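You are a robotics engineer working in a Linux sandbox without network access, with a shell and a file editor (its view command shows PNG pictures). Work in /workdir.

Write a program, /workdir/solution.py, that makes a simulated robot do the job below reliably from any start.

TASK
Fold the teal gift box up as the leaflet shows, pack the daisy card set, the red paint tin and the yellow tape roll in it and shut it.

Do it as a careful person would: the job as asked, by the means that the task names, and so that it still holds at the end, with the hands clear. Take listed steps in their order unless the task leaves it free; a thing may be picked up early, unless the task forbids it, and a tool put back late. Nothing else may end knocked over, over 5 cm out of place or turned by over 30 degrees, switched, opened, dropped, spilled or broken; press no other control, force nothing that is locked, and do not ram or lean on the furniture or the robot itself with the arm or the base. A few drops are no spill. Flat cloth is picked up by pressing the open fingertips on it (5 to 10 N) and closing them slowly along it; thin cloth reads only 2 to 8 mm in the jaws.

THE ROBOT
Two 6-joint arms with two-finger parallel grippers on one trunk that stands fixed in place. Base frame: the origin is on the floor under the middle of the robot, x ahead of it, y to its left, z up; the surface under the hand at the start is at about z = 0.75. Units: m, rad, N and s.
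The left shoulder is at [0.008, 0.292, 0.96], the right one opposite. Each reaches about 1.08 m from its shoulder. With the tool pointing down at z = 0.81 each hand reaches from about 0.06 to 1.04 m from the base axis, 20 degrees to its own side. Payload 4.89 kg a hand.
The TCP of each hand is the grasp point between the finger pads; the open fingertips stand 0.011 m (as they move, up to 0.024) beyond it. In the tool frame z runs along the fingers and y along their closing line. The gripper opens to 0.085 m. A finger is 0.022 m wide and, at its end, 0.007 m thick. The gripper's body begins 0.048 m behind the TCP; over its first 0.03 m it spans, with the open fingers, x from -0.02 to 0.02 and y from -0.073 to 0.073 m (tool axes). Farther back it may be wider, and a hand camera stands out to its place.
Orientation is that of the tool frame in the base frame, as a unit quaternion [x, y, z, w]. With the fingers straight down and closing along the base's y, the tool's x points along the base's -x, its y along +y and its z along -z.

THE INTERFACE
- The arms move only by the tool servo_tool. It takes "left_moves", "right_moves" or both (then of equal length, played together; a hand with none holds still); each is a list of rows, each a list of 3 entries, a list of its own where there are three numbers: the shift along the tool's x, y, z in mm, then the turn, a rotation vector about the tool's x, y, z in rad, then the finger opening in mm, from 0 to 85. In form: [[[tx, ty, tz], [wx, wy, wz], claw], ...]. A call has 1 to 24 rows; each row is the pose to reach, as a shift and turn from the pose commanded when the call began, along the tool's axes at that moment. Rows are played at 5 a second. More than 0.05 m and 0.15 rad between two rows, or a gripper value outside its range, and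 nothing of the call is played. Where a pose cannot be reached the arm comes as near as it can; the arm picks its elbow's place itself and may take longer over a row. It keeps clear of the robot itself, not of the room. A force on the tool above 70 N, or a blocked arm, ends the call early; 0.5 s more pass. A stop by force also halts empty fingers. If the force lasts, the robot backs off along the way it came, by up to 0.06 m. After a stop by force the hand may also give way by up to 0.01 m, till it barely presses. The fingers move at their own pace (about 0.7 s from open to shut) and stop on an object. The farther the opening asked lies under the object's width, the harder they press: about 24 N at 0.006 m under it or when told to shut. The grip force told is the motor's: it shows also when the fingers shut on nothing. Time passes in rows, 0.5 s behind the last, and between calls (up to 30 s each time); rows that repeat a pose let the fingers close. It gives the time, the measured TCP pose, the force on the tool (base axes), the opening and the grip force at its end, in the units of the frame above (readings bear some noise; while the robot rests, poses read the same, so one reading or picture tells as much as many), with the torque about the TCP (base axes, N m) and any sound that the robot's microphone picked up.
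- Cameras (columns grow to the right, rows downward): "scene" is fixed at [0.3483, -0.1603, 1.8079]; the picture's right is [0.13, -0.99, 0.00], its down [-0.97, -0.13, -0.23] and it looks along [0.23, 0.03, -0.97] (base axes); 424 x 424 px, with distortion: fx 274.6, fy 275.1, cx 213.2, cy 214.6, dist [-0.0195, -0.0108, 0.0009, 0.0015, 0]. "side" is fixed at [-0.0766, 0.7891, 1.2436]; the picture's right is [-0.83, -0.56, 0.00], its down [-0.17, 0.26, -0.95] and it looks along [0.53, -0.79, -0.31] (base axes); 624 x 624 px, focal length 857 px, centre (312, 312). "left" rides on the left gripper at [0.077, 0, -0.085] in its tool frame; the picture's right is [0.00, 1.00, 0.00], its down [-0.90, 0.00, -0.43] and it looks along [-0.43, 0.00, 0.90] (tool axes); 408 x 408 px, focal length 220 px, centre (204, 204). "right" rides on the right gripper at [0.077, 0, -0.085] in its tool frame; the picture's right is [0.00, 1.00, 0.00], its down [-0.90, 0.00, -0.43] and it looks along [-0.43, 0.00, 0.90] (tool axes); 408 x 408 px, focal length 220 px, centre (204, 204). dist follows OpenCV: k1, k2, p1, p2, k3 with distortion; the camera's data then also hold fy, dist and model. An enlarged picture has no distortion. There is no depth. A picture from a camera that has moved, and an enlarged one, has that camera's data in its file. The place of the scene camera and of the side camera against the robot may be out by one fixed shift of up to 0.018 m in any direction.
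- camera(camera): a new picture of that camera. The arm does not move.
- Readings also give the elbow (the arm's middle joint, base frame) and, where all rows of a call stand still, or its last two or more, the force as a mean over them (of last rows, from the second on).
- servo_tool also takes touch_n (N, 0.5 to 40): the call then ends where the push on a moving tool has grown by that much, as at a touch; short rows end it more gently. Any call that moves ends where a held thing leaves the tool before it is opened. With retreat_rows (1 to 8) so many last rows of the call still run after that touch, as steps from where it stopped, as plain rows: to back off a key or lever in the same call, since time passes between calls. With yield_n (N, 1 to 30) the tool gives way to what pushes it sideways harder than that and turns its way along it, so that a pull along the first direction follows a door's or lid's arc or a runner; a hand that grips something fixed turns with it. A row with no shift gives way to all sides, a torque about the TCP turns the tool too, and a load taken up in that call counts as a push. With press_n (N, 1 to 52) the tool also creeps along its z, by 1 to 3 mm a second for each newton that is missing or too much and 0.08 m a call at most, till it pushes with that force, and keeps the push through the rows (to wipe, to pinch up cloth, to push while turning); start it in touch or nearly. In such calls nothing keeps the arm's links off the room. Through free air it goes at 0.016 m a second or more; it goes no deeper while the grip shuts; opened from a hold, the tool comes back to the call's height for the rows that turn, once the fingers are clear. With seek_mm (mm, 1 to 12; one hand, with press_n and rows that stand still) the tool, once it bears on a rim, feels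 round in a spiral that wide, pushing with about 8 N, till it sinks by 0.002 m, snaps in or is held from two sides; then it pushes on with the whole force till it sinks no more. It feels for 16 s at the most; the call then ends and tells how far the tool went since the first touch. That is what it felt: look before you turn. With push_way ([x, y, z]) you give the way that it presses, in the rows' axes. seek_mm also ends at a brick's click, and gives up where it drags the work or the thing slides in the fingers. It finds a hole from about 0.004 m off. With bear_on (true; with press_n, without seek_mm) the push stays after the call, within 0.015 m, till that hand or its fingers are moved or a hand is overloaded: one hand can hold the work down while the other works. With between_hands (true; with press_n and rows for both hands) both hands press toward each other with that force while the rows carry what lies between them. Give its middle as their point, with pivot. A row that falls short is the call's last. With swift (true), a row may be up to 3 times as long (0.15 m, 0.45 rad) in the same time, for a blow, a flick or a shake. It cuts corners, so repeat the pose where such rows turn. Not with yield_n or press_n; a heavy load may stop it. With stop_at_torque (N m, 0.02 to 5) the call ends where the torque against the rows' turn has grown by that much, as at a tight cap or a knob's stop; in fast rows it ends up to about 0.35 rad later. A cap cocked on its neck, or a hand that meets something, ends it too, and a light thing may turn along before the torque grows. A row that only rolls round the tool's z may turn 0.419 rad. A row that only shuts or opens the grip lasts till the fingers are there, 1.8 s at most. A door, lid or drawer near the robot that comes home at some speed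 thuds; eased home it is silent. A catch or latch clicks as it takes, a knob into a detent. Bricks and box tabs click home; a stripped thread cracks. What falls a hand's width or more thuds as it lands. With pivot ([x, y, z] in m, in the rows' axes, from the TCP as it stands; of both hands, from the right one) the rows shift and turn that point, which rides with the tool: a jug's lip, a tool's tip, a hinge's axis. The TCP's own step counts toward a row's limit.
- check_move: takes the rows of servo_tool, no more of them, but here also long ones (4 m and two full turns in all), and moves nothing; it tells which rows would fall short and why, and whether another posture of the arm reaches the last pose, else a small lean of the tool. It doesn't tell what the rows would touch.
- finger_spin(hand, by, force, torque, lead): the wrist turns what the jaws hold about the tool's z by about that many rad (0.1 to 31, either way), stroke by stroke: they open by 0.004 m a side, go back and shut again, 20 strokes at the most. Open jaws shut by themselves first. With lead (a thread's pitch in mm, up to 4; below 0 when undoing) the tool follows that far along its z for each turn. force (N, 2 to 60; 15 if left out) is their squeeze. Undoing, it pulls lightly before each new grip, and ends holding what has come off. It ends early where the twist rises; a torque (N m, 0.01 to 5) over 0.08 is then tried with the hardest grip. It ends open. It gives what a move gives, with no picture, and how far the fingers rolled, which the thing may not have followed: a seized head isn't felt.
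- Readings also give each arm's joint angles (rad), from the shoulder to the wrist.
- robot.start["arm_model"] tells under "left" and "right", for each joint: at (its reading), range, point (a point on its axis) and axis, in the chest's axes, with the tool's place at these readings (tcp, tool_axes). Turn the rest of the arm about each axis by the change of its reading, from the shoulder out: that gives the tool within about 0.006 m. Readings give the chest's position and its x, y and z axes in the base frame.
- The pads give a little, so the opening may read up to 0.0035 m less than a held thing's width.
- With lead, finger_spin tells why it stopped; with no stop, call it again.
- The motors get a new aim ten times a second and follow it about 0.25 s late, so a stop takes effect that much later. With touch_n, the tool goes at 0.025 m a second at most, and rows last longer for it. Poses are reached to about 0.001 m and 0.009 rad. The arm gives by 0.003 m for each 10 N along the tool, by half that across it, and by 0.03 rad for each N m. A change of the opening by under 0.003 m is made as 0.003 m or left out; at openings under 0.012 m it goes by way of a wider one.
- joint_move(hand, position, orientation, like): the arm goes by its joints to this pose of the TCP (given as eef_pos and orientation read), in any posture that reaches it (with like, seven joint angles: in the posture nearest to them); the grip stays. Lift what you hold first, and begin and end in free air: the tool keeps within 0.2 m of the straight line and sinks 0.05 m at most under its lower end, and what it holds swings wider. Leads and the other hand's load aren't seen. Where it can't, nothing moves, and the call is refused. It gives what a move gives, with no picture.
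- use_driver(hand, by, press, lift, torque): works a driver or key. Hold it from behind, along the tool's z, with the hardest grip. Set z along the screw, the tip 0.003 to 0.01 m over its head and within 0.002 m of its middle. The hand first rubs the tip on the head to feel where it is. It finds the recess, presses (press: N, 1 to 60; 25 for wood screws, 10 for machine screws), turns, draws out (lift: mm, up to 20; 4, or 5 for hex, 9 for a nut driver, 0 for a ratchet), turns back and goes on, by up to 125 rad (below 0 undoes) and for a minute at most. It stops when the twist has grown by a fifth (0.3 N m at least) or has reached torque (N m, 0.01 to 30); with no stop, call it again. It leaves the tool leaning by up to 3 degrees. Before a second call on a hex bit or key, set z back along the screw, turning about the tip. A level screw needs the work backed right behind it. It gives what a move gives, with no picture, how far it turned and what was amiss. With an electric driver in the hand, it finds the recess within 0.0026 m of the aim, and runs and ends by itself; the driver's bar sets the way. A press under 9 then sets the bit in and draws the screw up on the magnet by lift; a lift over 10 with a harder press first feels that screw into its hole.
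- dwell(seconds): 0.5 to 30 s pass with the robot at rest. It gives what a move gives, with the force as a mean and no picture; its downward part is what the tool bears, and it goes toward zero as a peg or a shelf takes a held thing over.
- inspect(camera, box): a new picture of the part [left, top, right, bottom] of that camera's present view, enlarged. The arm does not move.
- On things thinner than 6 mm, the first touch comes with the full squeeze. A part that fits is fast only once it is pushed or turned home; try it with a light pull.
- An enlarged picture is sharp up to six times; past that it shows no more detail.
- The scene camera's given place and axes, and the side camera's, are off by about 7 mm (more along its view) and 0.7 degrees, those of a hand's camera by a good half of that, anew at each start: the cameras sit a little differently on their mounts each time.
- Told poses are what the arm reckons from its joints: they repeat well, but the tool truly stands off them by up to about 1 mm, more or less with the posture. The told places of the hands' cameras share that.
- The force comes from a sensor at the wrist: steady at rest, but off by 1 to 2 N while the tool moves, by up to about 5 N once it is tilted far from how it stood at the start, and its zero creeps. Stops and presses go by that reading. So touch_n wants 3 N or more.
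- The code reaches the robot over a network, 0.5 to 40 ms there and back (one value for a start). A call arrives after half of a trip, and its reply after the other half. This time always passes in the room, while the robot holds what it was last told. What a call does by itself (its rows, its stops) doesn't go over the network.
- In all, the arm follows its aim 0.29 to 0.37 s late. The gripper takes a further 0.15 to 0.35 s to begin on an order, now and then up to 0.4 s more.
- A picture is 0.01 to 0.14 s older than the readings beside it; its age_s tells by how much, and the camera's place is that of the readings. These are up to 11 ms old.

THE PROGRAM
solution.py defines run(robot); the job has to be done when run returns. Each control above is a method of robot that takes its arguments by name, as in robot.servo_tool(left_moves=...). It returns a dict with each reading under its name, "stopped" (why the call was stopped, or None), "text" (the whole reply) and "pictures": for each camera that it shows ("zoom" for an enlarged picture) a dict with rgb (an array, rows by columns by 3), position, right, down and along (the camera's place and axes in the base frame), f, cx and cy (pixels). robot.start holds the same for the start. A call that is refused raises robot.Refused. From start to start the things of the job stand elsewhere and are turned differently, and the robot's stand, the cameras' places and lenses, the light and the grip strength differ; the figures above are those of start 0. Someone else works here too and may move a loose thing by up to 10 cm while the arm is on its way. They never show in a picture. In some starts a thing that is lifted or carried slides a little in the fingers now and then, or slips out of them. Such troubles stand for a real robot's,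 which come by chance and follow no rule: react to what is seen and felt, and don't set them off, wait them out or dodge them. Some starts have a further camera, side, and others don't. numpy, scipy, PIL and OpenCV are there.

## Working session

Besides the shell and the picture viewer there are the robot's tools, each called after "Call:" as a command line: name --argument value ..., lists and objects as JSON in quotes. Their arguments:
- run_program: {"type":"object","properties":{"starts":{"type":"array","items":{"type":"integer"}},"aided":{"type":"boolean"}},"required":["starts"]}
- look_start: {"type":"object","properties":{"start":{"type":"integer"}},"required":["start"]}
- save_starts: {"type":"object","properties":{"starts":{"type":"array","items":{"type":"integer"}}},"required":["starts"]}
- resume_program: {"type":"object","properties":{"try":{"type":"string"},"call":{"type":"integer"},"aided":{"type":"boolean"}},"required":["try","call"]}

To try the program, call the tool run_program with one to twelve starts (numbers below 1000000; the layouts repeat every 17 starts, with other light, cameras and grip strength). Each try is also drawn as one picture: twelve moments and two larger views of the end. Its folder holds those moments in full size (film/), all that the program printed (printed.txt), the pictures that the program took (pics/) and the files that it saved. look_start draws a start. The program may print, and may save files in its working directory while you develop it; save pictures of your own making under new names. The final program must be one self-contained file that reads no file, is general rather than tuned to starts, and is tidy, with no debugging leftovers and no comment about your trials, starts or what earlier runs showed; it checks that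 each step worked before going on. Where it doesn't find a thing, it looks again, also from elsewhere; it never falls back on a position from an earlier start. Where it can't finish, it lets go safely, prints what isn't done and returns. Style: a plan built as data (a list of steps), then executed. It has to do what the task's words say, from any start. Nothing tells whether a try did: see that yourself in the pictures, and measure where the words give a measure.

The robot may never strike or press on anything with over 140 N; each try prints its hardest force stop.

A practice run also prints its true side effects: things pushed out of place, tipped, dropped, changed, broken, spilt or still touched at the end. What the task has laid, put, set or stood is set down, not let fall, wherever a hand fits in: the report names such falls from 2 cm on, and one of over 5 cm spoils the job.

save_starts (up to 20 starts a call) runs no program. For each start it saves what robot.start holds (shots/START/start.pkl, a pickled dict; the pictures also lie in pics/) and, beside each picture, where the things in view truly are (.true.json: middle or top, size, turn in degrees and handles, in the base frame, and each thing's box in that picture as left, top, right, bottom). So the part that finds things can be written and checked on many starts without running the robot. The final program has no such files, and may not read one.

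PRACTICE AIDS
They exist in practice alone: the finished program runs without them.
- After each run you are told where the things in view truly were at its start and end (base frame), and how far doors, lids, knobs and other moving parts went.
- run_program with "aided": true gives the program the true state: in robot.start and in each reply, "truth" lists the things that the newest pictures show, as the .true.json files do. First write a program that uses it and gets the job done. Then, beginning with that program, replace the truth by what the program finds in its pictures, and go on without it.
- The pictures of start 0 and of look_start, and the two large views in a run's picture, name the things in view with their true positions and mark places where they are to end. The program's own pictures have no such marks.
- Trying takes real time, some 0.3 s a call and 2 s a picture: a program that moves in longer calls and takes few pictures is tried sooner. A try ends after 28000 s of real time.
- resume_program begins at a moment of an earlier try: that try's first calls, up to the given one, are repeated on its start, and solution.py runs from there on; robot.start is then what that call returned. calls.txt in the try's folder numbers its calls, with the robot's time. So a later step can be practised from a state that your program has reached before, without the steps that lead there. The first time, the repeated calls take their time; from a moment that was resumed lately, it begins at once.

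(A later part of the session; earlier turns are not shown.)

```bash
cd /workdir; cat dev/core.py
```

```text
"""Folds the teal gift box, packs the card set, the paint tin and the tape roll in it, and shuts it.

Lengths are in mm and angles in degrees. PLAN, at the end of the file, lists the steps; each returns whether it worked.
"""
import re
from collections import namedtuple

import cv2
import numpy as np
from scipy.optimize import least_squares
from scipy.spatial.distance import cdist
from scipy.spatial.transform import Rotation

# ---------------------------------------------------------------- moving

HANDS = ('left', 'right')
UP = np.array([0., 0., 1.])
SHOULDER = {'left': (60., 420.), 'right': (60., -420.)}
DOWN = np.diag([-1., 1., -1.])
PAD = 4.5  # thickness of a fingertip
STIFFNESS = 1.85  # of an arm, in N per mm
Pose = namedtuple('Pose', 'p R grip')


class Trouble(Exception):
    pass


def vec(*v):
    return np.array(v, float)


def sin(deg):
    return np.sin(np.radians(deg))


def cos(deg):
    return np.cos(np.radians(deg))


def about(axis, deg):
    return Rotation.from_rotvec(np.asarray(axis, float) * np.radians(deg)).as_matrix()


def heading(deg):
    return vec(cos(deg), sin(deg), 0)


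def distance(a, b):
    return np.hypot(a[0] - b[0], a[1] - b[1])


def bearing(a, b):
    """The heading from a to b, from 0 to 360 degrees."""
    return np.degrees(np.arctan2(b[1] - a[1], b[0] - a[0])) % 360


def wrap(deg, period=360.):
    return (deg + period / 2) % period - period / 2


def reach(grip):
    """How far the fingertips stand beyond the TCP at this opening."""
    return np.sqrt(57.15 ** 2 - (grip / 2 - 6.2) ** 2) - 32.9


def attitude(camera, lean=0., toward=0.):
    """Fingers down, the camera at one heading, the wrist leaning toward another."""
    return about(heading(toward + 90), lean) @ about(UP, camera - 180) @ DOWN


def tip_pose(point, R, grip=0., across=0.):
    """The pose that puts the fingertips' line, `across` mm along the closing line, at a point."""
    return Pose(point - R @ vec(0, across, reach(grip)), R, grip)


class Arms:
    def __init__(self, robot):
        self.robot = robot
        self.now = robot.start
        self.aim = {h: self.pose(h) for h in HANDS}
        self.pressing = set()
        self.clicks = 0

    def pose(self, hand):
        return Pose(np.array(self.now[hand + '_eef_pos']) * 1000,
                    Rotation.from_quat(self.now[hand + '_orientation']).as_matrix(),
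                    float(np.clip(self.now[hand + '_gripper_width'] * 1000, 0, 85)))

    def tip(self, hand, across=0.):
        p, R, grip = self.pose(hand)
        return p + R @ vec(0, across, reach(grip))

    def force(self, hand):
        return np.array(self.now[hand + '_ft_force'], float)

    def play(self, paths, patience=8, **options):
        """Plays rows of poses. It goes on after a row that fell short, or a flap that slid off the fingers."""
        rows = {}
        for hand, path in paths.items():
            p0, R0, _ = self.aim[hand]
            rows[hand + '_moves'] = [[(R0.T @ (p - p0)).tolist(), Rotation.from_matrix(R0.T @ R).as_rotvec().tolist(), float(grip)]
                                     for p, R, grip in path[:24]]
        self.now = self.robot.servo_tool(**rows, **options)
        stopped = self.now['stopped']
        self.clicks += self.now['text'].count('click')
        short = re.search(r'out of reach.*?row (\d+)', self.now['text'])
        row = re.search(r'row (\d+)', stopped) if stopped else short
        played = int(row.group(1)) if row else 24
        for hand, path in paths.items():
            last = path[:played][-1]
            self.aim[hand] = self.pose(hand)._replace(grip=last.grip) if stopped or short or 'press_n' in options else last
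        if stopped and 'left the tool' not in stopped:
            return stopped
        rest = {hand: path[max(1, played - 1) if stopped else played:] for hand, path in paths.items()}
        if any(rest.values()) and patience:
            return self.move(rest, step=41, turn=8.5, patience=patience - bool(row), **options)
        return 'out of reach' if short else None if patience else stopped

    def move(self, ways, step=30., turn=7., hold=0, **options):
        """Takes each hand through its poses in straight rows; returns why it stopped, if it did."""
        ways = {h: [w] if isinstance(w, Pose) else list(w) for h, w in ways.items()}
        at = {h: self.aim[h] for h in ways}
        paths = {h: [] for h in ways}
        for i in range(max(map(len, ways.values()))):
            to = {h: w[min(i, len(w) - 1)] for h, w in ways.items()}
            spin = {h: Rotation.from_matrix(at[h].R.T @ to[h].R).as_rotvec() for h in ways}
            count = int(np.ceil(max(max(np.linalg.norm(to[h].p - at[h].p) / step,
                                        np.degrees(np.linalg.norm(spin[h])) / turn, 1) for h in ways) - 1e-6))
            for h in ways:
                for f in np.arange(1, count + 1) / count:
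                    paths[h].append(Pose(at[h].p + f * (to[h].p - at[h].p),
                                         at[h].R @ Rotation.from_rotvec(f * spin[h]).as_matrix(),
                                         at[h].grip + f * (to[h].grip - at[h].grip)))
            at = to
        return self.play({h: path + [path[-1]] * hold for h, path in paths.items()}, **options)

    def go(self, hand, way, **options):
        stopped = self.move({hand: way}, **options)
        if stopped:
            raise Trouble('the %s hand was stopped: %s' % (hand, stopped))

    def shifted(self, hand, shift):
        return self.aim[hand]._replace(p=self.aim[hand].p + shift)

    def grip(self, hand, opening):
        self.go(hand, self.aim[hand]._replace(grip=opening), hold=4)

    def feel(self, hand, shift, force=3.5, step=2.):
        """Moves by the shift until something is touched; tells whether it was."""
        return bool(self.move({hand: self.shifted(hand, shift)}, step=step, touch_n=force))

    def bear(self, hand, force):
        """Leaves the hand pressing straight down, with no drag to any side."""
        self.pressing.add(hand)
        zero, shift = self.force(hand), vec(0, 0, 0)
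        for _ in range(2):
            way = self.aim[hand].R.T @ -UP
            self.move({hand: self.shifted(hand, shift)}, hold=4, press_n=force, bear_on=True, push_way=way.tolist())
            shift = (self.force(hand) - zero) * vec(1, 1, 0) / STIFFNESS

    def settle(self, hand):
        """In free air the commanded pose is the measured one."""
        self.go(hand, self.aim[hand], hold=1)
        self.aim[hand] = self.pose(hand)._replace(grip=self.aim[hand].grip)

    def ease(self, hand):
        if hand in self.pressing:
            self.pressing.remove(hand)
            self.go(hand, self.shifted(hand, 40 * UP), step=10)
            self.settle(hand)

    def fly(self, goals, height):
        """Up to a height of the fingertips, across while the wrist turns the way its joints allow, and down."""
        ways = {}
        for hand, goal in goals.items():
            self.ease(hand)
            ends = []
            for p, R, grip in (self.aim[hand], goal):
                tilt = np.cross(-UP, R[:, 2])
                tilt *= np.arccos(np.clip(-R[2, 2], -1, 1)) / max(np.linalg.norm(tilt), 1e-9)
                x = Rotation.from_rotvec(-tilt).apply(R[:, 0])
                middle = bearing(p, SHOULDER[hand]) + (15 if hand == 'left' else -15)
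                camera = middle + wrap(np.degrees(np.arctan2(x[1], x[0])) - middle)
                tip = p + R[:, 2] * reach(0)
                ends.append(np.r_[tip[:2], max(tip[2], height), tilt, camera])
            way = []
            for f in (0, 1 / 3, 2 / 3, 1):
                e = ends[0] + f * (ends[1] - ends[0])
                R = Rotation.from_rotvec(e[3:6]).as_matrix() @ attitude(e[6])
                way.append(Pose(e[:3] - R[:, 2] * reach(0), R, goal.grip if f else self.aim[hand].grip))
            ways[hand] = way + [goal]
        stopped = self.move(ways, step=40, turn=8, hold=2)
        if stopped:
            raise Trouble('a hand was stopped on its way: %s' % stopped)
        for hand in goals:
            note('drift', hand, self.pose(hand).p - self.aim[hand].p, np.degrees(Rotation.from_matrix(self.pose(hand).R @ self.aim[hand].R.T).as_rotvec()), quiet=True)
            if np.linalg.norm(self.pose(hand).p - self.aim[hand].p) > 1.5:
                self.aim[hand] = self.pose(hand)._replace(grip=self.aim[hand].grip)
                self.go(hand, goals[hand])
```

```bash
cd /workdir; cat dev/eyes.py
```

```text
# ---------------------------------------------------------------- the things

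TABLE = 750.
CARD = 3.  # thickness of the box's card
Item = namedtuple('Item', 'name length width height tint')
CARDS = Item('daisy card set', 78., 55., 18., 'pastel')
TIN = Item('red paint tin', 74., 49., 20., 'red')
TAPE = Item('yellow tape roll', 44., 44., 19., 'yellow')
TRAY = (Item('outside', 186., 141., 41., 'teal'), Item('inside', 178., 122., 41., 'teal'))
ITEMS = (CARDS, TIN, TAPE)
Place = namedtuple('Place', 'x y yaw')
Panel = namedtuple('Panel', 'parent crease out outline')


def both_halves(*half):
    return list(half) + [(-x, y) for x, y in half[::-1]]


def box_panels():
    """The flat blank: x to the box's right side, y to its lid; `out` is the heading away from each crease."""
    panels = {
        'base': Panel(None, (0, 0), 0, both_halves((91.4, -69.1), (91.4, 69.1))),
        'front wall': Panel('base', (0, -69.1), -90, both_halves((93.2, -69.1), (93.2, -107.1))),
        'wall top': Panel('front wall', (0, -107.1), -90, both_halves((89.2, -107.1), (89.2, -114))),
        'inner wall': Panel('wall top', (0, -114), -90, both_halves(
            (89.2, -114), (86, -150), (68, -150), (66, -153), (35, -153), (33, -150))),
        'back wall': Panel('base', (0, 69.1), 90, both_halves((91.7, 69.1), (91.7, 108.2))),
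        'lid': Panel('back wall', (0, 108.2), 90, both_halves((88, 108.2), (88, 236))),
        'flap': Panel('lid', (0, 236), 90, both_halves((82, 236), (70.5, 265)))}
    for hand, s in (('left', -1), ('right', 1)):
        for name, parent, (x, y), out, outline in (
                ('side', 'base', (91.4, 0), 90 - 90 * s, ((91.4, -66.7), (129.7, -66.7), (129.7, 66.7), (91.4, 66.7))),
                ('front ear', hand + ' side', (0, -65.7), -90, ((94.6, -65.7), (128, -65.7), (128, -94.2), (118, -114.7), (94.6, -114.7))),
                ('back ear', hand + ' side', (0, 65.7), 90, ((94.6, 65.7), (128, 65.7), (128, 90.7), (118, 110.7), (94.6, 110.7))),
                ('wing', 'lid', (87, 0), 90 - 90 * s, ((87, 114), (101.5, 121.5), (110.5, 134), (117.4, 149), (117.4, 217), (87, 229)))):
            panels[hand + ' ' + name] = Panel(parent, (s * x, y), out, [(s * u, v) for u, v in outline])
    return panels


PANELS = box_panels()


def folded(name, points, folds):
    """Where points of a flat panel lie, in the box's frame, with the creases at these angles."""
    while name != 'base':
        parent, crease, out, _ = PANELS[name]
        hinge = vec(*crease, CARD / 2)
        points = (points - hinge) @ about(heading(out - 90), folds.get(name, 0)).T + hinge
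        name = parent
    return points


def box_faces(folds, loose=()):
    """For an eye in the box's frame, the faces that it sees, and whether each is firmly placed."""
    sheets = [[folded(name, vec(*[(x, y, z) for x, y in panel.outline]), folds) for z in (0, CARD)] + [name not in loose]
              for name, panel in PANELS.items()]
    return lambda eye: [(inner if (eye - inner[0]) @ (inner[0] - outer[0]) > 0 else outer, firm) for outer, inner, firm in sheets]


def footprint(item):
    if item is TAPE:
        return vec(*[heading(a) * item.width / 2 for a in range(0, 360, 20)])
    return vec(*[(x * item.length / 2, y * item.width / 2, 0) for x, y in ((1, 1), (-1, 1), (-1, -1), (1, -1))])


def rim(item):
    corners = footprint(item)
    return np.linspace(corners, np.roll(corners, 1, 0), 24).reshape(-1, 3)


def item_faces(item, floor):
    return lambda eye: [(footprint(item) + (floor + item.height) * UP, True)]


def placed(place, points):
    return np.asarray(points, float) @ about(UP, place[2]).T + vec(place[0], place[1], TABLE)


def local(place, points):
    return (points - vec(place[0], place[1], TABLE)) @ about(UP, place[2])


# ---------------------------------------------------------------- seeing

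MAP_CORNER, MAP_SIZE = vec(100, -760), vec(960, 1560)
CONTRAST = {'teal': (-1, 1, 0), 'red': (1, -1, 0), 'yellow': (.5, .5, -1), 'pastel': (0, .5, .5)}
MOUNT_PLAY = vec(3, 3, 3, .005, .005, .005)


class View:
    """A hand camera's picture, its colours taken relative to the table's grey."""

    def __init__(self, picture, mount):
        rgb = picture['rgb'].astype(np.float32) + 2
        grey = (rgb.min(2) > .75 * rgb.max(2)) & (rgb.min(2) > .5 * np.percentile(rgb.min(2), 95))
        self.colour = cv2.GaussianBlur(rgb / np.median(rgb[grey], axis=0), (0, 0), .7)
        self.eye = vec(*picture['position']) * 1000
        self.axes = vec(picture['right'], picture['down'], picture['along'])
        self.focal, self.middle = picture['f'], vec(picture['cx'], picture['cy']) - .5
        self.mount = mount

    def pixels(self, points, mount=None):
        mount = self.mount if mount is None else mount
        seen = (points - self.eye) @ (Rotation.from_rotvec(mount[3:]).as_matrix() @ self.axes).T + mount[:3]
        return self.middle + self.focal * seen[..., :2] / np.maximum(seen[..., 2:], 1)

    @staticmethod
    def sample(image, pixels, outside=0.):
        return cv2.remap(image.astype(np.float32), pixels.astype(np.float32), None, cv2.INTER_LINEAR,
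                         borderMode=cv2.BORDER_CONSTANT, borderValue=outside)

    def mask(self, tint):
        r, g, b = cv2.split(self.colour)
        teal = (g > 1.55 * r) & (b < 1.35 * g) & (g > .17)
        return {'teal': teal,
                'table': ~teal & (np.minimum(r, b) > .5),
                'red': (r > 1.5 * g) & (r > 1.5 * b) & (g < 1.25 * b) & (r > .3),
                'yellow': (g > 1.6 * b) & (g > .72 * r) & (r > g) & (r > .4),
                'pastel': (b > 1.07 * r) & (b > 1.02 * g) & (r > .55) | (b > 1.25)
                          | (r > 1.2 * g) & (r < 1.7 * g) & (g > 1.15 * b) & (g < 1.7 * b) & (r > .6)}[tint]

    def shows(self, tint, points):
        """The share of these points that is seen in that tint."""
        return self.sample(self.mask(tint), self.pixels(points)[None]).mean()

    def fold_angle(self, place, folds, name, edge, angles):
        """At which of the angles a panel's brown cut edge shows against the teal; None if at none."""
        lines = self.pixels(np.array([placed(place, folded(name, edge, {**folds, name: a})) for a in angles]))
        brown = np.median(self.sample(self.colour[..., 0] / self.colour[..., 1], lines), axis=1)
        return angles[brown.argmax()] if brown.max() > np.median(brown) + .2 else None

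    def from_above(self, tint, height, cell):
        """How much of each cell of a map of the table shows that tint."""
        x, y = np.meshgrid(*[np.arange(0, size, cell) + corner for corner, size in zip(MAP_CORNER, MAP_SIZE)])
        return self.sample(self.mask(tint), self.pixels(np.dstack([x, y, np.full_like(x, TABLE + height)])))

    def outline(self, faces, place, span):
        """Points on the firm parts of a model's outline, and the outline's normals in the picture."""
        covered = np.zeros(self.colour.shape[:2], np.uint8)
        points, normals = [], []
        for face, firm in faces(local(place, self.eye)):
            corners = self.pixels(placed(place, face))
            cv2.fillPoly(covered, [np.round(corners * 16).astype(np.int32)], 1, shift=4)
            sense = np.sign(cv2.contourArea(corners.astype(np.float32), oriented=True))
            for a, b, (dx, dy) in zip(face, np.roll(face, -1, 0), np.roll(corners, -1, 0) - corners):
                count = int(np.linalg.norm(b - a) / 5) * firm
                points += [a + (b - a) * (i + .5) / count for i in range(count)]
                normals += [sense * vec(dy, -dx) / max(np.hypot(dx, dy), 1e-6)] * count
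        points, normals = np.array(points), np.array(normals)
        beyond = self.pixels(placed(place, points))[:, None] + normals[:, None] * np.arange(2, span + 1.1, .5)[:, None]
        outer = self.sample(covered, beyond, 1).max(1) < .5
        return points[outer], normals[outer]

    def edges(self, faces, place, tint, span):
        """Outline points, their normals, where along these the picture has the edge, and how many points are in sight."""
        points, normals = self.outline(faces, place, span)
        if not len(points):
            return points, normals, normals, 0
        lines = self.pixels(placed(place, points))[:, None] + normals[:, None] * np.arange(-span - 1, span + 1.1, .5)[:, None]
        profile = self.sample(self.colour @ np.float32(CONTRAST[tint]), lines, np.nan)
        drop = np.nan_to_num(profile[:, :-4] - profile[:, 4:])
        rows, best = np.arange(len(drop)), drop[:, 1:-1].argmax(1) + 1
        before, peak, after = (drop[rows, best + i] for i in (-1, 0, 1))
        good = (peak > .08) & (peak >= np.maximum(before, after))
        in_sight = len(points)
        if tint == 'teal':
            table = self.mask('table')
            good &= self.sample(table, lines[rows, best + 2, None] + 3 * normals[:, None])[:, 0] > .5
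            in_sight = max(in_sight / 2, (good | (self.sample(table | self.mask('teal'), lines[:, -1:])[:, 0] > .5)).sum())
        finer = .25 * (before - after) / np.minimum(before - 2 * peak + after, -1e-6)
        found = lines[rows, best + 2] + normals * finer[:, None]
        return points[good], normals[good], found[good], in_sight


def fit_outline(views, faces, place, tint, mounts=()):
    """Slides and turns a model till its outline meets the pictures' edges; the listed camera mounts are fitted too.

    Returns the place and the share of the outline that was met."""
    def trial_mounts(state):
        return {id(m): state[4 + 6 * i:10 + 6 * i] * MOUNT_PLAY for i, m in enumerate(mounts)}

    def misses(state):
        trial = trial_mounts(state)
        return np.concatenate([((view.pixels(placed(state, points), trial.get(id(view.mount))) - found) * normals).sum(1)
                               for view, (points, normals, found, _) in zip(views, edges)]) + state[3]

    def cost(state):
        miss = misses(state) * 6 / span
        return np.r_[np.sign(miss) * np.sqrt(np.log1p(miss ** 2)), 3 * state[3], 1.5 * state[4:], (state[:3] - place) / 50]

    state = np.concatenate([place, [0]] + [m / MOUNT_PLAY for m in mounts])
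    for span in (10, 6, 3):
        edges = [view.edges(faces, state, tint, span) for view in views]
        if sum(len(e[0]) for e in edges) < 8:
            return place, 0.
        state = least_squares(cost, state).x
        for mount in mounts:
            mount[:] = trial_mounts(state)[id(mount)]
    return Place(*state[:2], wrap(state[2])), (np.abs(misses(state)) < 1.2).sum() / sum(e[3] for e in edges)


def search_near(view, faces, place):
    """Within a hand's breadth of a place, where the box's outline has teal on its inside and table on its outside."""
    points, normals = view.outline(faces, place, 3)
    shifts = vec(*[(x, y, 0) for x in range(-120, 121, 5) for y in range(-120, 121, 5)])
    teal, table = view.mask('teal'), view.mask('table')
    best = (0, place)
    for yaw in place.yaw + np.arange(-30, 31, 3) if len(points) else ():
        pixels = view.pixels(placed(place._replace(yaw=yaw), points) + shifts[:, None])
        score = sum(view.sample(teal, pixels - m * normals) * view.sample(table, pixels + m * normals) for m in (4, 8)).mean(1)
        best = max(best, (score.max(), Place(*(place[:2] + shifts[score.argmax(), :2]), yaw)))
    return best[1]


def spot_blank(views, cell=5.):
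    """Searches the whole table for the flat blank; returns its rough place, or None."""
    teal = sum(view.from_above('teal', CARD, cell) for view in views)
    evidence = np.clip(2 * teal - sum(view.from_above('table', CARD, cell) for view in views), -1, 1)
    half = int(290 / cell)
    evidence = np.pad(evidence, half)
    best = (0, None)
    for yaw in range(-180, 180, 4):
        shape = np.zeros((2 * half + 1,) * 2, np.float32)
        for panel in PANELS.values():
            cv2.fillPoly(shape, [np.round(panel.outline @ about(UP, yaw)[:2, :2].T / cell + half).astype(np.int32)], 1)
        _, score, _, at = cv2.minMaxLoc(cv2.matchTemplate(evidence, shape / shape.sum(), cv2.TM_CCORR))
        best = max(best, (score, Place(*(MAP_CORNER + cell * vec(*at)), yaw)), key=lambda b: b[0])
    return best[1] if best[0] > .6 else None


def spot_item(views, item, cell=2.):
    """Looks for a patch of the item's tint and size; returns its rough place, or None."""
    best = (28, None)
    for view in views:
        patches = (view.from_above(item.tint, item.height, cell) > .4).astype(np.uint8)
        patches = cv2.morphologyEx(patches, cv2.MORPH_CLOSE, np.ones((5, 5)))
        for contour in cv2.findContours(patches, cv2.RETR_EXTERNAL, cv2.CHAIN_APPROX_SIMPLE)[0]:
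            middle, (a, b), yaw = cv2.minAreaRect(contour)
            misfit = abs(max(a, b) * cell - item.length) + abs(min(a, b) * cell - item.width)
            if misfit < best[0] and cv2.contourArea(cv2.convexHull(contour)) > .7 * a * b:
                best = (misfit, Place(*(MAP_CORNER + cell * vec(*middle)), wrap(yaw + 90 * (a < b), 180)))
    return best[1]
```

```bash
cd /workdir; cat dev/job.py
```

```text
# ---------------------------------------------------------------- the job

HOME = Place(570., 45., 0.)
LID_HOME = Place(585., 45., -1.)
MIDDLE = vec(0, 50, 0)
OWN_SIDE = {'left': 90., 'right': -90.}
ELBOW_ROOM = 290.  # a hand that points down cannot come nearer to its shoulder
SQUEEZE = 5.  # how far under an item's width the fingers are sent
STANDBY = {'left': vec(500, 420, 970), 'right': vec(440, -450, 1000)}
LOOKOUTS = ({'left': (600, 150), 'right': (600, -330)}, {'left': (520, 520), 'right': (480, -150)},
            {'left': (720, 0), 'right': (430, -520)})
PARKING = {'left': ((430, 470), (430, 575), (430, 675), (545, 580)),
           'right': ((450, -480), (340, -520), (450, -600), (340, -630))}
BERTHS = {CARDS: Place(-43, 2, 90), TIN: Place(35, 27, 0), TAPE: Place(38, -26, 90)}
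DRAG_POINTS = (((0, -130), (0, 245)), ((-112, 0), (112, 0)), ((-110, -88), (100, 180)), ((110, -88), (-100, 180)))
FRONT = ('front wall', 'wall top', 'inner wall')
LID = ('back wall', 'lid', 'flap', 'left wing', 'right wing')
# The angles of the three front creases, the finger's distance down the inner wall and the hand's lean, while it is rolled.
ROLL = ((25, 8, 47, 18, 46), (45, 10, 53, 22, 46), (60, 12, 57, 24, 46), (72, 14, 62, 25, 46), (81, 16, 66, 25.5, 45),
        (90, 20, 70, 26, 37), (90, 28, 78, 26.5, 30), (90, 35, 86, 28, 23), (90, 43, 93, 30, 17), (90, 50, 100, 32, 11),
        (90, 55, 110, 33, 5), (90, 58, 122, 33, 0))
SIDE = {'left': -1, 'right': 1}


def other(hand):
    return 'left' if hand == 'right' else 'right'


class Job:
    def __init__(self, robot):
        self.robot = robot
        self.arms = Arms(robot)
        self.mounts = {h: np.zeros(6) for h in HANDS}
        self.box, self.folds, self.unsure = None, {}, set()
        self.items, self.anchor, self.loaded = {}, {}, set()

    def at(self, x, y, z=0.):
        """A point of the box's frame in the base frame."""
        return placed(self.box, np.stack(np.broadcast_arrays(x, y, z), -1))

    def way(self, angle):
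        return heading(self.box.yaw + angle)

    def attitude(self, camera, lean=0., toward=0.):
        return attitude(self.box.yaw + camera, lean, self.box.yaw + toward)

    # ------------------------------------------------------------ looking

    def view(self, hand):
        self.arms.go(hand, self.arms.aim[hand])
        rows, columns = self.robot.start['pictures'][hand]['rgb'].shape[:2]
        reply = self.robot.inspect(camera=hand, box=[0, 0, columns, rows])
        return View(reply['pictures']['zoom'], self.mounts[hand])

    def stand_by(self, *hands):
        goals = {h: tip_pose(STANDBY[h], attitude(180)) for h in hands if distance(self.arms.tip(h), STANDBY[h]) > 30}
        if goals:
            self.arms.fly(goals, self.headroom())

    def survey(self, items=ITEMS, box=True):
        """Looks over the table from high up, and from further places for whatever is still missing."""
        views = []
        for lookout in LOOKOUTS:
            self.arms.fly({h: Pose(vec(*lookout[h], 1200), attitude(OWN_SIDE[h]), 85) for h in HANDS}, self.headroom() + 60)
            views += [self.view(h) for h in HANDS]
            found = {item.name: spot_item(views, item) for item in items}
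            if box:
                found['box'] = spot_blank(views)
            if all(found.values()):
                self.items.update({item: found[item.name] for item in items})
                if box:
                    self.box = fit_outline(views, self.model(), found['box'], 'teal')[0]
                return
        raise Trouble('not seen anywhere: the ' + ', the '.join(name for name in found if not found[name]))

    def model(self):
        return box_faces(self.folds, self.unsure)

    def expect(self, angles):
        """Notes where panels should stand by now, without yet trusting their outlines."""
        self.folds.update(angles)
        self.unsure.update(angles)

    def headroom(self):
        return TABLE + (195 if self.folds.get('back wall') else 95)

    def overlook(self, hand, turn=0., shift=0., height=250.):
        if other(hand) not in self.arms.pressing:
            self.stand_by(other(hand))
        side = OWN_SIDE[hand] + turn
        front = 0 if self.folds.get('front wall') else 25
        over = self.at(0, front, height) + heading(side) * (100 + shift)
        self.arms.fly({hand: Pose(over, attitude(side), 85)}, self.headroom())
        return self.view(hand)

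    def locate(self, hand):
        """Finds the box's exact place, from higher up if it is not where it was; returns the picture."""
        self.follow()
        for height in (250, 400, 250):
            view = self.overlook(hand, height=height)
            place, share = fit_outline([view], self.model(), self.box, 'teal')
            if share < .55:
                place, share = fit_outline([view], self.model(), search_near(view, self.model(), self.box), 'teal')
            note('share', hand, round(share * 100))
            if share > .4:
                self.box = place
                if height == 250:
                    return view
            elif height > 250 and not self.folds:
                self.survey(())
        raise Trouble('the box was not found in the shape that it should have by now')

    def calibrate(self):
        """The flat blank, seen from opposite sides and two heights, tells how each camera sits on its hand."""
        views = [self.overlook(h, *spot) for h in HANDS[::-1] for spot in ((0, 0, 250), (180, -30, 250), (180, -110, 120))]
        for _ in range(2):
            self.box, share = fit_outline(views, self.model(), self.box, 'teal', list(self.mounts.values()))
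        note('mounts', share, *[m / MOUNT_PLAY for m in self.mounts.values()], SPY.error())
        return share > .6

    # ------------------------------------------------------------ the three things

    def slide(self, hand, path, height, press, above=8., lean=0.):
        """Slides a thing of this height along a path on the table, under one fingertip."""
        A = self.arms
        self.stand_by(other(hand))
        lean = np.clip((ELBOW_ROOM + 15 - distance(path[0], SHOULDER[hand])) / 3.5, lean, 30)
        outward = bearing(SHOULDER[hand], path[0])
        A.fly({hand: tip_pose(path[0] + (height + above) * UP, attitude(outward + 180, lean, outward))}, self.headroom())
        A.feel(hand, -(above + 6) * UP)
        A.go(hand, A.shifted(hand, -press * UP))
        A.go(hand, [A.shifted(hand, p - path[0]) for p in path[1:]], step=14)
        A.go(hand, A.shifted(hand, 30 * UP))

    def hand_for(self, place):
        return 'left' if place.y > 0 or place.y > -250 and distance(place, SHOULDER['left']) < 850 else 'right'

    @staticmethod
    def grasp(hand, item, place, floor, room=-SQUEEZE, turn=None):
        """Fingers across the item's width, the camera toward the hand's own shoulder; the roll allows any turn from that."""
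        back = bearing(place, SHOULDER[hand]) + (15 if hand == 'left' else -15)
        camera = back + (turn if item is TAPE and turn is not None else wrap(place.yaw - back, 180))
        return tip_pose(placed(place, (0, 0, floor + 5)), attitude(camera), item.width)._replace(grip=min(85, item.width + room))

    def floor_at(self, place):
        return CARD if self.folds and (np.abs(local(self.box, placed(place, (0, 0, 0)))[:2]) < (90, 68)).all() else 0.

    def see(self, view, item):
        rough = spot_item([view], item)
        if rough:
            place, share = fit_outline([view], item_faces(item, self.floor_at(rough)), rough, item.tint)
            self.items[item] = place if share > .4 else rough
        return rough is not None

    def neighbours(self, item):
        """Points along the outlines of the other items and of the tray."""
        things = [(i, place) for i, place in self.items.items() if i is not item] + [(t, self.box) for t in TRAY if self.folds]
        return np.concatenate([placed(place, rim(thing)) for thing, place in things])

    def free_grasp(self, hand, item):
        """The roomiest grasp whose fingers come down clear of everything else, or None."""
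        place, neighbours = self.items[item], self.neighbours(item)
        for room in (22, 14, 8):
            for turn in (0, 30, -30, 60, -60, 90) if item is TAPE else (0,):
                grasp = self.grasp(hand, item, place, self.floor_at(place), room, turn)
                across, beyond = np.abs((neighbours - grasp.p) @ grasp.R)[:, :2].T - [[0], [grasp.grip / 2]]
                if not ((across < 13) & (-3 < beyond) & (beyond < 13)).any():
                    return grasp

    def free(self, hand, item):
        """Slides an item away from what hems it in, and from the shoulder; the roll by a finger's corner in its hole."""
        place, neighbours = self.items[item], self.neighbours(item)
        length = 20 if self.floor_at(place) else 45

        def merit(angle):
            way = heading(angle)
            gaps = [min(30, cdist(placed(place, rim(item)) + step * way, neighbours).min()) for step in (8, length)]
            return 3 * gaps[0] + gaps[1] + min(ELBOW_ROOM + 40, distance(place[:2] + length * way[:2], SHOULDER[hand]))

        shift = length * heading(max(range(0, 360, 20), key=merit))
        start = placed(place, (0, 0, 0)) + 6 * (item is TAPE) * heading(bearing(place, SHOULDER[hand]))
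        self.slide(hand, [start, start + shift], self.floor_at(place) + item.height, 3, 30, 20 * (item is TAPE))
        self.items[item] = Place(*(place[:2] + shift[:2]), place.yaw)

    def pick(self, item):
        """Takes an item wherever it lies now and lifts it a little; returns the hand."""
        A = self.arms
        for _ in range(7):
            place = self.items[item]
            hand = self.hand_for(place)
            self.stand_by(other(hand))
            A.fly({hand: self.grasp(hand, item, place._replace(x=max(place.x, 320)), 140, 85, 0)}, self.headroom())
            view = self.view(hand)
            if item not in [i for i in ITEMS if self.see(view, i)]:
                self.survey([item], box=False)
            elif distance(self.items[item], place) < 25:
                grasp = self.free_grasp(hand, item)
                if grasp is None or distance(grasp.p, SHOULDER[hand]) < ELBOW_ROOM:
                    self.free(hand, item)
                    continue
                A.go(hand, grasp._replace(p=grasp.p + 45 * UP))
                if not A.move({hand: grasp}, step=6, touch_n=6):
                    A.grip(hand, item.width - SQUEEZE)
                    A.go(hand, A.shifted(hand, 30 * UP), step=15, hold=1)
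                    if self.holds(hand, item):
                        self.loaded.add(hand)
                        return hand
                    A.move({hand: grasp._replace(grip=A.aim[hand].grip)}, step=6, touch_n=6)
                A.grip(hand, grasp.grip)
        raise Trouble('the %s could not be picked up' % item.name)

    def holds(self, hand, item):
        return abs(self.arms.pose(hand).grip - item.width) < SQUEEZE - 2

    def carry(self, hand, item, place, height):
        """Carries low, so that an item that slips does not fall far; tells whether it is still held."""
        self.arms.fly({hand: self.grasp(hand, item, place, height)}, TABLE + height)
        if not self.holds(hand, item):
            self.loaded.discard(hand)
        return hand in self.loaded

    def set_down(self, hand, item, place, floor):
        """Lowers till the item stands and lets go; tells whether it stood at the expected level."""
        A = self.arms
        goal = self.grasp(hand, item, place, floor)
        if not A.move({hand: goal._replace(p=goal.p + 30 * UP)}, step=15):
            A.move({hand: goal._replace(p=goal.p - 8 * UP)}, step=4, touch_n=4)
        level = A.pose(hand).p[2] - goal.p[2]
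        note('set', level, A.pose(hand).grip, A.now[hand + '_grip_force'])
        held = self.holds(hand, item)
        A.grip(hand, item.width + 6)
        self.loaded.discard(hand)
        A.go(hand, A.shifted(hand, 55 * UP), step=15)
        self.items[item] = place
        return held and level < 12

    def drag_path(self):
        start, end = self.at(*MIDDLE), placed(HOME, MIDDLE)
        return [start, vec(min(start[0], end[0]), end[1], TABLE), end]

    def in_the_way(self, place):
        """Whether a thing there would be met by the blank on its way, or by the hands that fold it."""
        path = self.drag_path()
        middles = np.concatenate([np.linspace(a, b, 20) for a, b in zip(path, path[1:])])
        beyond = np.abs((placed(place, (0, 0, 0)) - middles) @ about(UP, self.box.yaw))[:, :2] - (130, 215)
        gap = np.linalg.norm(np.maximum(beyond, 0), axis=1)
        return distance(place, path[-1]) < 340 or gap.min() < min(gap[0] - 3, 70) or gap[0] == 0

    def park(self, item):
        hand = self.pick(item)
        spots = [Place(*s, 0) for s in np.roll(PARKING[hand], -ITEMS.index(item), 0)]
        free = [s for s in spots if all(distance(s, p) > 90 for i, p in self.items.items() if i is not item)]
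        spot = min(free or spots, key=self.in_the_way)
        return self.carry(hand, item, spot, 32) and self.set_down(hand, item, spot, 0)

    def clear(self):
        """Puts aside whatever is in the way, till a fresh look finds nothing there."""
        for _ in range(6):
            self.survey()
            hindering = [item for item in ITEMS[::-1] if self.in_the_way(self.items[item])]
            if not hindering:
                return True
            for item in hindering:
                if not self.park(item):
                    break
        return False

    def pack(self, item):
        """Carries an item low round the open lid, then over the wall to its berth."""
        hand = self.pick(item)
        x, y, _ = local(self.box, self.arms.tip(hand))
        if abs(x) < 90 and abs(y) < 70:
            route = []
        elif y > 0:
            route = [(np.sign(x) * 175, min(y, 320)), (np.sign(x) * 175, 0)]
        else:
            route = [(np.clip(x, -175, 175), max(y, -150))]
        berth = Place(*self.at(*BERTHS[item][:2])[:2], self.box.yaw + BERTHS[item].yaw)
        laid = (all(self.carry(hand, item, Place(*self.at(*point)[:2], self.items[item].yaw), 32) for point in route)
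                and self.carry(hand, item, berth, 55) and self.set_down(hand, item, berth, CARD))
        return self.packed(self.locate('left'), item) and laid

    def packed(self, view, item):
        if not self.see(view, item):
            return False
        x, y, _ = local(self.box, placed(self.items[item], footprint(item))).T
        return np.abs(x).max() < 83 and -54 < y.min() and y.max() < 62

    def check_contents(self):
        """Packs anew whatever does not lie inside the tray."""
        view = self.locate('left')
        missing = [item for item in ITEMS if not self.packed(view, item)]
        for item in missing:
            self.pack(item)
        return not missing

    # ------------------------------------------------------------ bringing the blank

    def drag(self):
        path = self.drag_path()
        self.slide('left' if path[0][1] > -150 else 'right', path, CARD, 5)

    def swivel(self):
        """Turns the blank toward its working heading under one fingertip of each hand."""
        A = self.arms
        options = []
        for pair in DRAG_POINTS:
            for left, right in (pair, pair[::-1]):
                line = self.at(*left) - self.at(*right)
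                off = wrap(np.degrees(np.arctan2(line[1], line[0])) - 90)
                if abs(off) < 55:
                    turn = np.clip(wrap(HOME.yaw - self.box.yaw), -55 - off, 55 - off)
                    options.append((round(abs(turn)) - abs(off + turn / 2) / 100, turn, left, right))
        _, turn, *points = max(options)
        start, end = self.at(*MIDDLE), placed(HOME, MIDDLE)

        def pose(point, part, z):
            p = start + part * (end - start) + about(UP, self.box.yaw + part * turn) @ (vec(*point, z) - MIDDLE)
            return tip_pose(p, attitude(180 + turn * (part - .5)))

        A.fly({h: pose(p, 0, 10) for h, p in zip(HANDS, points)}, 830)
        level = {}
        for hand in HANDS:
            A.feel(hand, -14 * UP)
            level[hand] = A.tip(hand)[2] - TABLE - 5
        parts = np.linspace(0, 1, 2 + int(abs(turn) / 4))
        A.move({h: [pose(p, part, level[h]) for part in parts] for h, p in zip(HANDS, points)}, step=14)
        A.move({h: A.shifted(h, 30 * UP) for h in HANDS})
        self.box = Place(*(end - about(UP, self.box.yaw + turn) @ MIDDLE)[:2], self.box.yaw + turn)

    def bring(self):
        for _ in range(7):
            off = placed(HOME, MIDDLE) - self.at(*MIDDLE)
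            if np.linalg.norm(off) < 10 and abs(wrap(self.box.yaw - HOME.yaw)) < 3:
                return True
            if np.linalg.norm(off) > 60:
                self.drag()
                self.box = Place(*(self.box[:2] + off[:2]), self.box.yaw)
            else:
                self.swivel()
            self.locate('left')
        return False
```

```bash
cd /workdir; cat dev/fold.py; cat dev/main.py
```

```text
    # ------------------------------------------------------------ the tray

    def follow(self):
        """The box creeps together with the finger that holds it down."""
        for hand in self.arms.pressing:
            tip = self.arms.tip(hand)
            self.box = Place(*(self.box[:2] + (tip - self.anchor[hand])[:2]), self.box.yaw)
            self.anchor[hand] = tip

    def press(self, hand, pose, force):
        A = self.arms
        A.fly({hand: pose._replace(p=pose.p + 12 * UP)}, 850)
        if not A.feel(hand, -17 * UP):
            raise Trouble('the holding hand did not meet the card')
        A.bear(hand, force)
        self.anchor[hand] = A.tip(hand)

    def pin(self, hand, y):
        """Once the tray stands, the fingers are spread, so that work on the lid cannot turn it."""
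        spread = 60 if self.folds.get('front wall') == 90 else 0
        self.press(hand, tip_pose(self.at(0, y, 4), self.attitude(OWN_SIDE[hand], 30, OWN_SIDE[hand]), spread), 40)

    def hold(self, hand, y):
        """Has this hand hold the box's floor down, unless it does so already."""
        if hand not in self.arms.pressing:
            self.locate(hand)
            self.pin(hand, y)
            self.locate(other(hand))

    def prise(self, hand, hinge, out, length):
        """Lifts a flat flap by friction on its cut edge, far enough that it stays off the table."""
        A = self.arms
        u, R = self.way(out), self.attitude(90)
        face = -PAD * np.sign(R[:, 1] @ u)

        def pose(r, a, z):
            return tip_pose(self.at(*hinge) + r * cos(a) * u + (z + r * sin(a)) * UP, R, 0, face)

        A.fly({hand: pose(length + 12, 0, 5)}, 830)
        zero = A.force(hand)
        for _ in range(8):
            A.go(hand, [pose(length + 12, 0, 5)] + [pose(length + 8, 0, -1.5)] * 3 + [pose(length - 6, 0, -1.5)], step=6, hold=2)
            push = (A.force(hand) - zero) @ u
            r = length - 6 - np.clip((17 - push) / 2.5, -2, 3)
            A.go(hand, [pose(r, 0, -1.5)] * 2 + [pose(r - min(a / 20, 1), a, 0) for a in np.linspace(8, 48, 6)], hold=1)
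            load = np.linalg.norm(A.force(hand) - zero)
            note('bite', push, r, load)
            A.go(hand, pose(length + 14, 28, 4), step=12)
            self.follow()
            if load > 3.5:
                break

    def scoop_pose(self, hinge, out, camera, r, a, lean, grip):
        """The lower finger of the open hand under a flap that stands at this angle."""
        u, R = self.way(out), self.attitude(camera, lean, out)
        p = self.at(*hinge, CARD / 2) + (r * cos(a) + CARD / 2 * sin(a)) * u + (r * sin(a) - CARD / 2 * cos(a)) * UP
        p[2] = max(p[2], TABLE + 4.5 * (a < 90))
        return tip_pose(p, R, grip, grip / 2 * np.sign(R[:, 1] @ u))

    def fold_side(self, side):
        """Card springs back by about half, so the side goes nearly flat onto the floor to stand upright after."""
        A = self.arms
        self.hold('right', -20)
        hinge, out = (91.4 * SIDE[side], 20), 90 - 90 * SIDE[side]
        pose = lambda r, a: self.scoop_pose(hinge, out, 90, r, a, np.clip((180 - a) / 2, 8, 40), 40)
        self.prise('left', hinge, out, 38.4)
        A.go('left', [pose(52, 25), pose(46, 0)])
        way = [pose(32.4, 0)] + [pose(32.4 + max(0, a - 130) / 15, a) for a in np.linspace(15, 176, 18)]
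        A.go('left', way + [way[-1]._replace(p=way[-1].p - 7 * UP)], step=8, hold=2)
        note('folded', A.force('left'))
        A.go('left', [pose(32.4, a) for a in np.linspace(161, 75, 6)] + [pose(53, 60)], step=12)
        self.expect({side + ' side': 84, side + ' front ear': -38, side + ' back ear': -38})
        if self.locate('left').shows('teal', self.at(116 * SIDE[side], np.arange(-10, 41, 10.))) > .3:
            return False
        self.unsure.remove(side + ' side')
        return True

    def fold_ear(self, side, end):
        """One finger sweeps the ear round and pinches it to its side, which the other finger backs."""
        A = self.arms
        hand, sense = ('left', 1) if end == 'back' else ('right', -1)
        self.hold(other(hand), -20 if end == 'back' else 35)
        along, inward, R = self.way(90 * sense), -SIDE[side] * self.way(0), self.attitude(90 * sense)
        root = self.at(91.4 * SIDE[side], 65.7 * sense, 15)

        def pose(a, grip=None, gap=0., lift=0.):
            off = max(11 * abs(sin(a)) + max(4.5 * cos(a), 0), 7 * abs(sin(a)) + 11.5 * cos(a)) + CARD / 2 + gap
            deep = 27 * sin(a) - off * cos(a)
            grip = grip or deep + 1
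            return tip_pose(root + (27 * cos(a) + off * sin(a)) * along + (deep - grip / 2) * inward + lift * UP, R, grip)

        A.fly({hand: pose(-55, 45, 5, 45)}, 830)
        A.go(hand, pose(-55, 45, 5), step=15)
        A.go(hand, [pose(a, 45) for a in np.linspace(-55, 115, 13)] + [pose(115)] * 2
             + [pose(a) for a in np.linspace(125, 153, 5)], step=10, hold=3)
        note('ear', A.force(hand), A.pose(hand).grip, A.now[hand + '_grip_force'])
        A.go(hand, [pose(a, 45) for a in (153, 135, 110, 85)] + [pose(70, 45, 4), pose(70, 45, 4, 45)], step=20)
        name = '%s %s ear' % (side, end)
        self.expect({name: 85})
        outline = np.c_[PANELS[name].outline, [CARD / 2] * 5]
        edge = np.r_[np.linspace(*outline[1:3], 8)[3:], np.linspace(*outline[2:4], 6)[1:]]
        angle = self.locate(hand).fold_angle(self.box, self.folds, name, edge, range(46, 135, 3))
        note('angle', angle)
        return angle is not None and angle > 72

    def slip_under(self, hand, before, under, wall, pivot, axis, camera, tilt):
        """The other hand tips the box up by a wall, so that a finger of this one gets under a panel that lies flat."""
        A = self.arms

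        def pinch(a, grip):
            T = about(UP, self.box.yaw) @ about(axis, a)
            return tip_pose(self.at(*pivot) + T @ (wall - pivot), T @ attitude(camera), grip)

        A.fly({other(hand): pinch(0, 36), hand: before}, 850)
        A.grip(other(hand), 0)
        A.go(other(hand), pinch(tilt, 0), step=8, turn=3, hold=1)
        A.go(hand, under, step=15)
        A.go(other(hand), [pinch(1, 0), pinch(1, 0), pinch(1, 36)], step=8, turn=3, hold=3)

    def front_pose(self, y, z, lean, grip, across=0.):
        """A pose by its fingertips' place, inward from the front wall's crease and up from the table."""
        return tip_pose(self.at(0, -69.1 + y, z), self.attitude(180, lean, -90), grip, across)

    def raise_front(self):
        """Stands the front wall up and breaks the inner wall's crease, which pushing alone would leave straight."""
        A = self.arms
        self.locate('right')
        outer = lambda y, z, lean: self.front_pose(y, z, lean, 50, -25)

        def pinched(wall, inner, grip=0):
            return self.front_pose(-45 * cos(wall) - 4 * cos(inner), 1.5 + 45 * sin(wall) + 4 * sin(inner), 90 - inner, grip)

        self.slip_under('right', outer(-100, 5, 45), outer(-66, 5, 45), vec(-93.5, 0, 18), vec(93, 0, 0), (0, 1, 0), 90, 9)
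        self.pin('left', 35)
        note('under', snap=True)
        A.go('right', outer(-55, 6, 45), step=15)
        A.go('right', [outer(-50 * cos(a), 1.5 + 50 * sin(a), min(45, 90 - a)) for a in np.linspace(10, 80, 8)], step=10, hold=1)
        A.go('right', [pinched(80, 80, 14), pinched(80, 80)], step=5, hold=5)
        caught = A.pose('right').grip > CARD / 2
        note('front pinch', A.pose('right').grip)
        if caught:
            A.go('right', [pinched(a, 110 - a * 3 / 8) for a in np.linspace(80, 0, 11)], step=8, hold=2)
            A.go('right', [pinched(a, 105 + a / 5) for a in np.linspace(0, 48, 5)] + [pinched(40, 90)], step=10)
        A.grip('right', 36)
        A.go('right', A.shifted('right', 50 * UP), step=15)
        self.expect(dict(zip(FRONT, (25, 8, 47))))
        self.locate('right')
        return caught

    def roll_front(self):
        """Rolls the inner wall over the ears, pinches it to the front wall and presses till its tabs click."""
        A = self.arms
        self.hold('left', 35)

        def inner(wall, top, down, r, lean):
            a, b = wall + top, wall + top + down
            y = -38 * cos(wall) - 6.9 * cos(a) - r * cos(b) - 1.5 * sin(b)
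            z = 1.5 + 38 * sin(wall) + 6.9 * sin(a) + r * sin(b) - 1.5 * cos(b)
            grip = (y + 1.5) / cos(lean) if wall == 90 else 35
            return self.front_pose(y, z, lean, grip, grip / 2)

        A.clicks = 0
        A.fly({'right': self.front_pose(-82, 35, 46, 35, 17.5)}, 830)
        A.go('right', [inner(*shape) for shape in ROLL[:6]], step=8, hold=1)
        note('level', A.force('right'), snap=True)
        for shapes in (ROLL[6:8], ROLL[8:10], ROLL[10:]):
            A.go('right', [inner(*shape) for shape in shapes], step=2.5, hold=2)
            note('roll', A.pose('right').grip, A.force('right'), snap=True)
        A.go('right', A.aim['right']._replace(grip=0), hold=10)
        note('rolled', A.pose('right').grip, A.force('right'), snap=True)
        self.follow()
        locked = A.clicks > 0 or 2 * CARD < A.pose('right').grip < 7 * CARD and self.click()
        if not locked:
            self.pin('left', 35)
        A.grip('right', 36 if locked else 70)
        A.go('right', A.shifted('right', 70 * UP), step=12)
        A.ease('left')
        if locked:
            self.folds.update({name: 90 for name in PANELS if name not in LID})
            self.unsure.clear()
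        return locked

    def click(self):
        """While the right hand pinches the two walls, the left presses on their top; easing the pinch lets the tabs drop."""
        A = self.arms
        self.press('left', tip_pose(self.at(69, -68, 47), self.attitude(90, 33, 22)), 50)
        for _ in range(3):
            note('pressed', A.pose('right').grip, A.force('left'), A.tip('left') - self.at(0, 0), snap=True)
            A.go('right', A.shifted('right', 1.2 * self.way(-90))._replace(grip=13), hold=5)
            note('opened', A.pose('right').grip, A.force('left'), A.tip('left') - self.at(0, 0), snap=True)
            if A.clicks:
                return True
            A.go('right', A.shifted('right', -1.2 * self.way(-90))._replace(grip=0), hold=5)
        return False

    def back_off(self):
        """Sets down what is carried, opens both hands and takes them straight up."""
        A = self.arms
        for hand in sorted(HANDS, key=lambda h: h in A.pressing):
            A.ease(hand)
            room = 14 if hand in self.loaded else 50
            if hand in self.loaded:
                self.loaded.remove(hand)
                A.feel(hand, (TABLE - A.tip(hand)[2]) * UP, step=5)
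            A.aim[hand] = A.pose(hand)
            A.move({hand: A.aim[hand]._replace(grip=min(85, A.aim[hand].grip + room))}, hold=4)
            A.move({hand: A.shifted(hand, max(0, TABLE + 120 - A.tip(hand)[2]) * UP)}, step=12)

    def retire(self):
        self.stand_by(*HANDS)
        return all(self.arms.tip(hand)[2] > self.headroom() for hand in HANDS)


# ---------------------------------------------------------------- the plan

Step = namedtuple('Step', 'what skill args')
PLAN = [
    Step('clear the way for the blank', Job.clear, ()),
    Step('bring the blank in front of the robot', Job.bring, ()),
    Step('clear the room around the blank', Job.clear, ()),
    Step('line up the hand cameras', Job.calibrate, ()),
    *[Step('fold up the %s side' % side, Job.fold_side, (side,)) for side in SIDE],
    *[Step('fold in the %s %s ear' % (side, end), Job.fold_ear, (side, end)) for end in ('back', 'front') for side in SIDE],
    Step('raise the front wall', Job.raise_front, ()),
    Step('roll the inner wall over till its tabs click', Job.roll_front, ()),
    Step('move the tray into reach', Job.shift_tray, ()),
    Step('raise the back wall', Job.raise_back, ()),
    Step('bend the left wing', Job.bend, ('left wing', 120)),
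    Step('fold in the left wing', Job.squeeze, ('left wing',)),
    Step('bend the right wing', Job.bend, ('right wing', 120)),
    Step('fold in the right wing', Job.squeeze, ('right wing',)),
    Step('fold in the flap', Job.bend, ('flap', 97)),
    *[Step('pack the ' + item.name, Job.pack, (item,)) for item in ITEMS],
    Step('see that all three lie in the box', Job.check_contents, ()),
    Step('shut the lid', Job.shut, ()),
    Step('take the hands clear', Job.retire, ()),
]


def attempt(job, skill, *args):
    """Returns what was amiss, or None."""
    try:
        return None if skill(job, *args) else 'its check failed'
    except Exception as trouble:
        return str(trouble) or type(trouble).__name__


def perform(job, step, tries=3):
    """Does a step, and after letting go does it again if its own check fails; returns what stayed amiss, or None."""
    for _ in range(tries):
        amiss = attempt(job, step.skill, *step.args)
        if not amiss:
            break
        note('amiss', amiss)
        attempt(job, Job.back_off)
    return amiss


def run(robot):
    job = Job(robot)
    for number, step in enumerate(PLAN):
        amiss = perform(job, step)
        if amiss:
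            perform(job, PLAN[-1])
            print('Not done: %s (%s).' % (', '.join(s.what for s in PLAN[number:-1]), amiss))
            return
```

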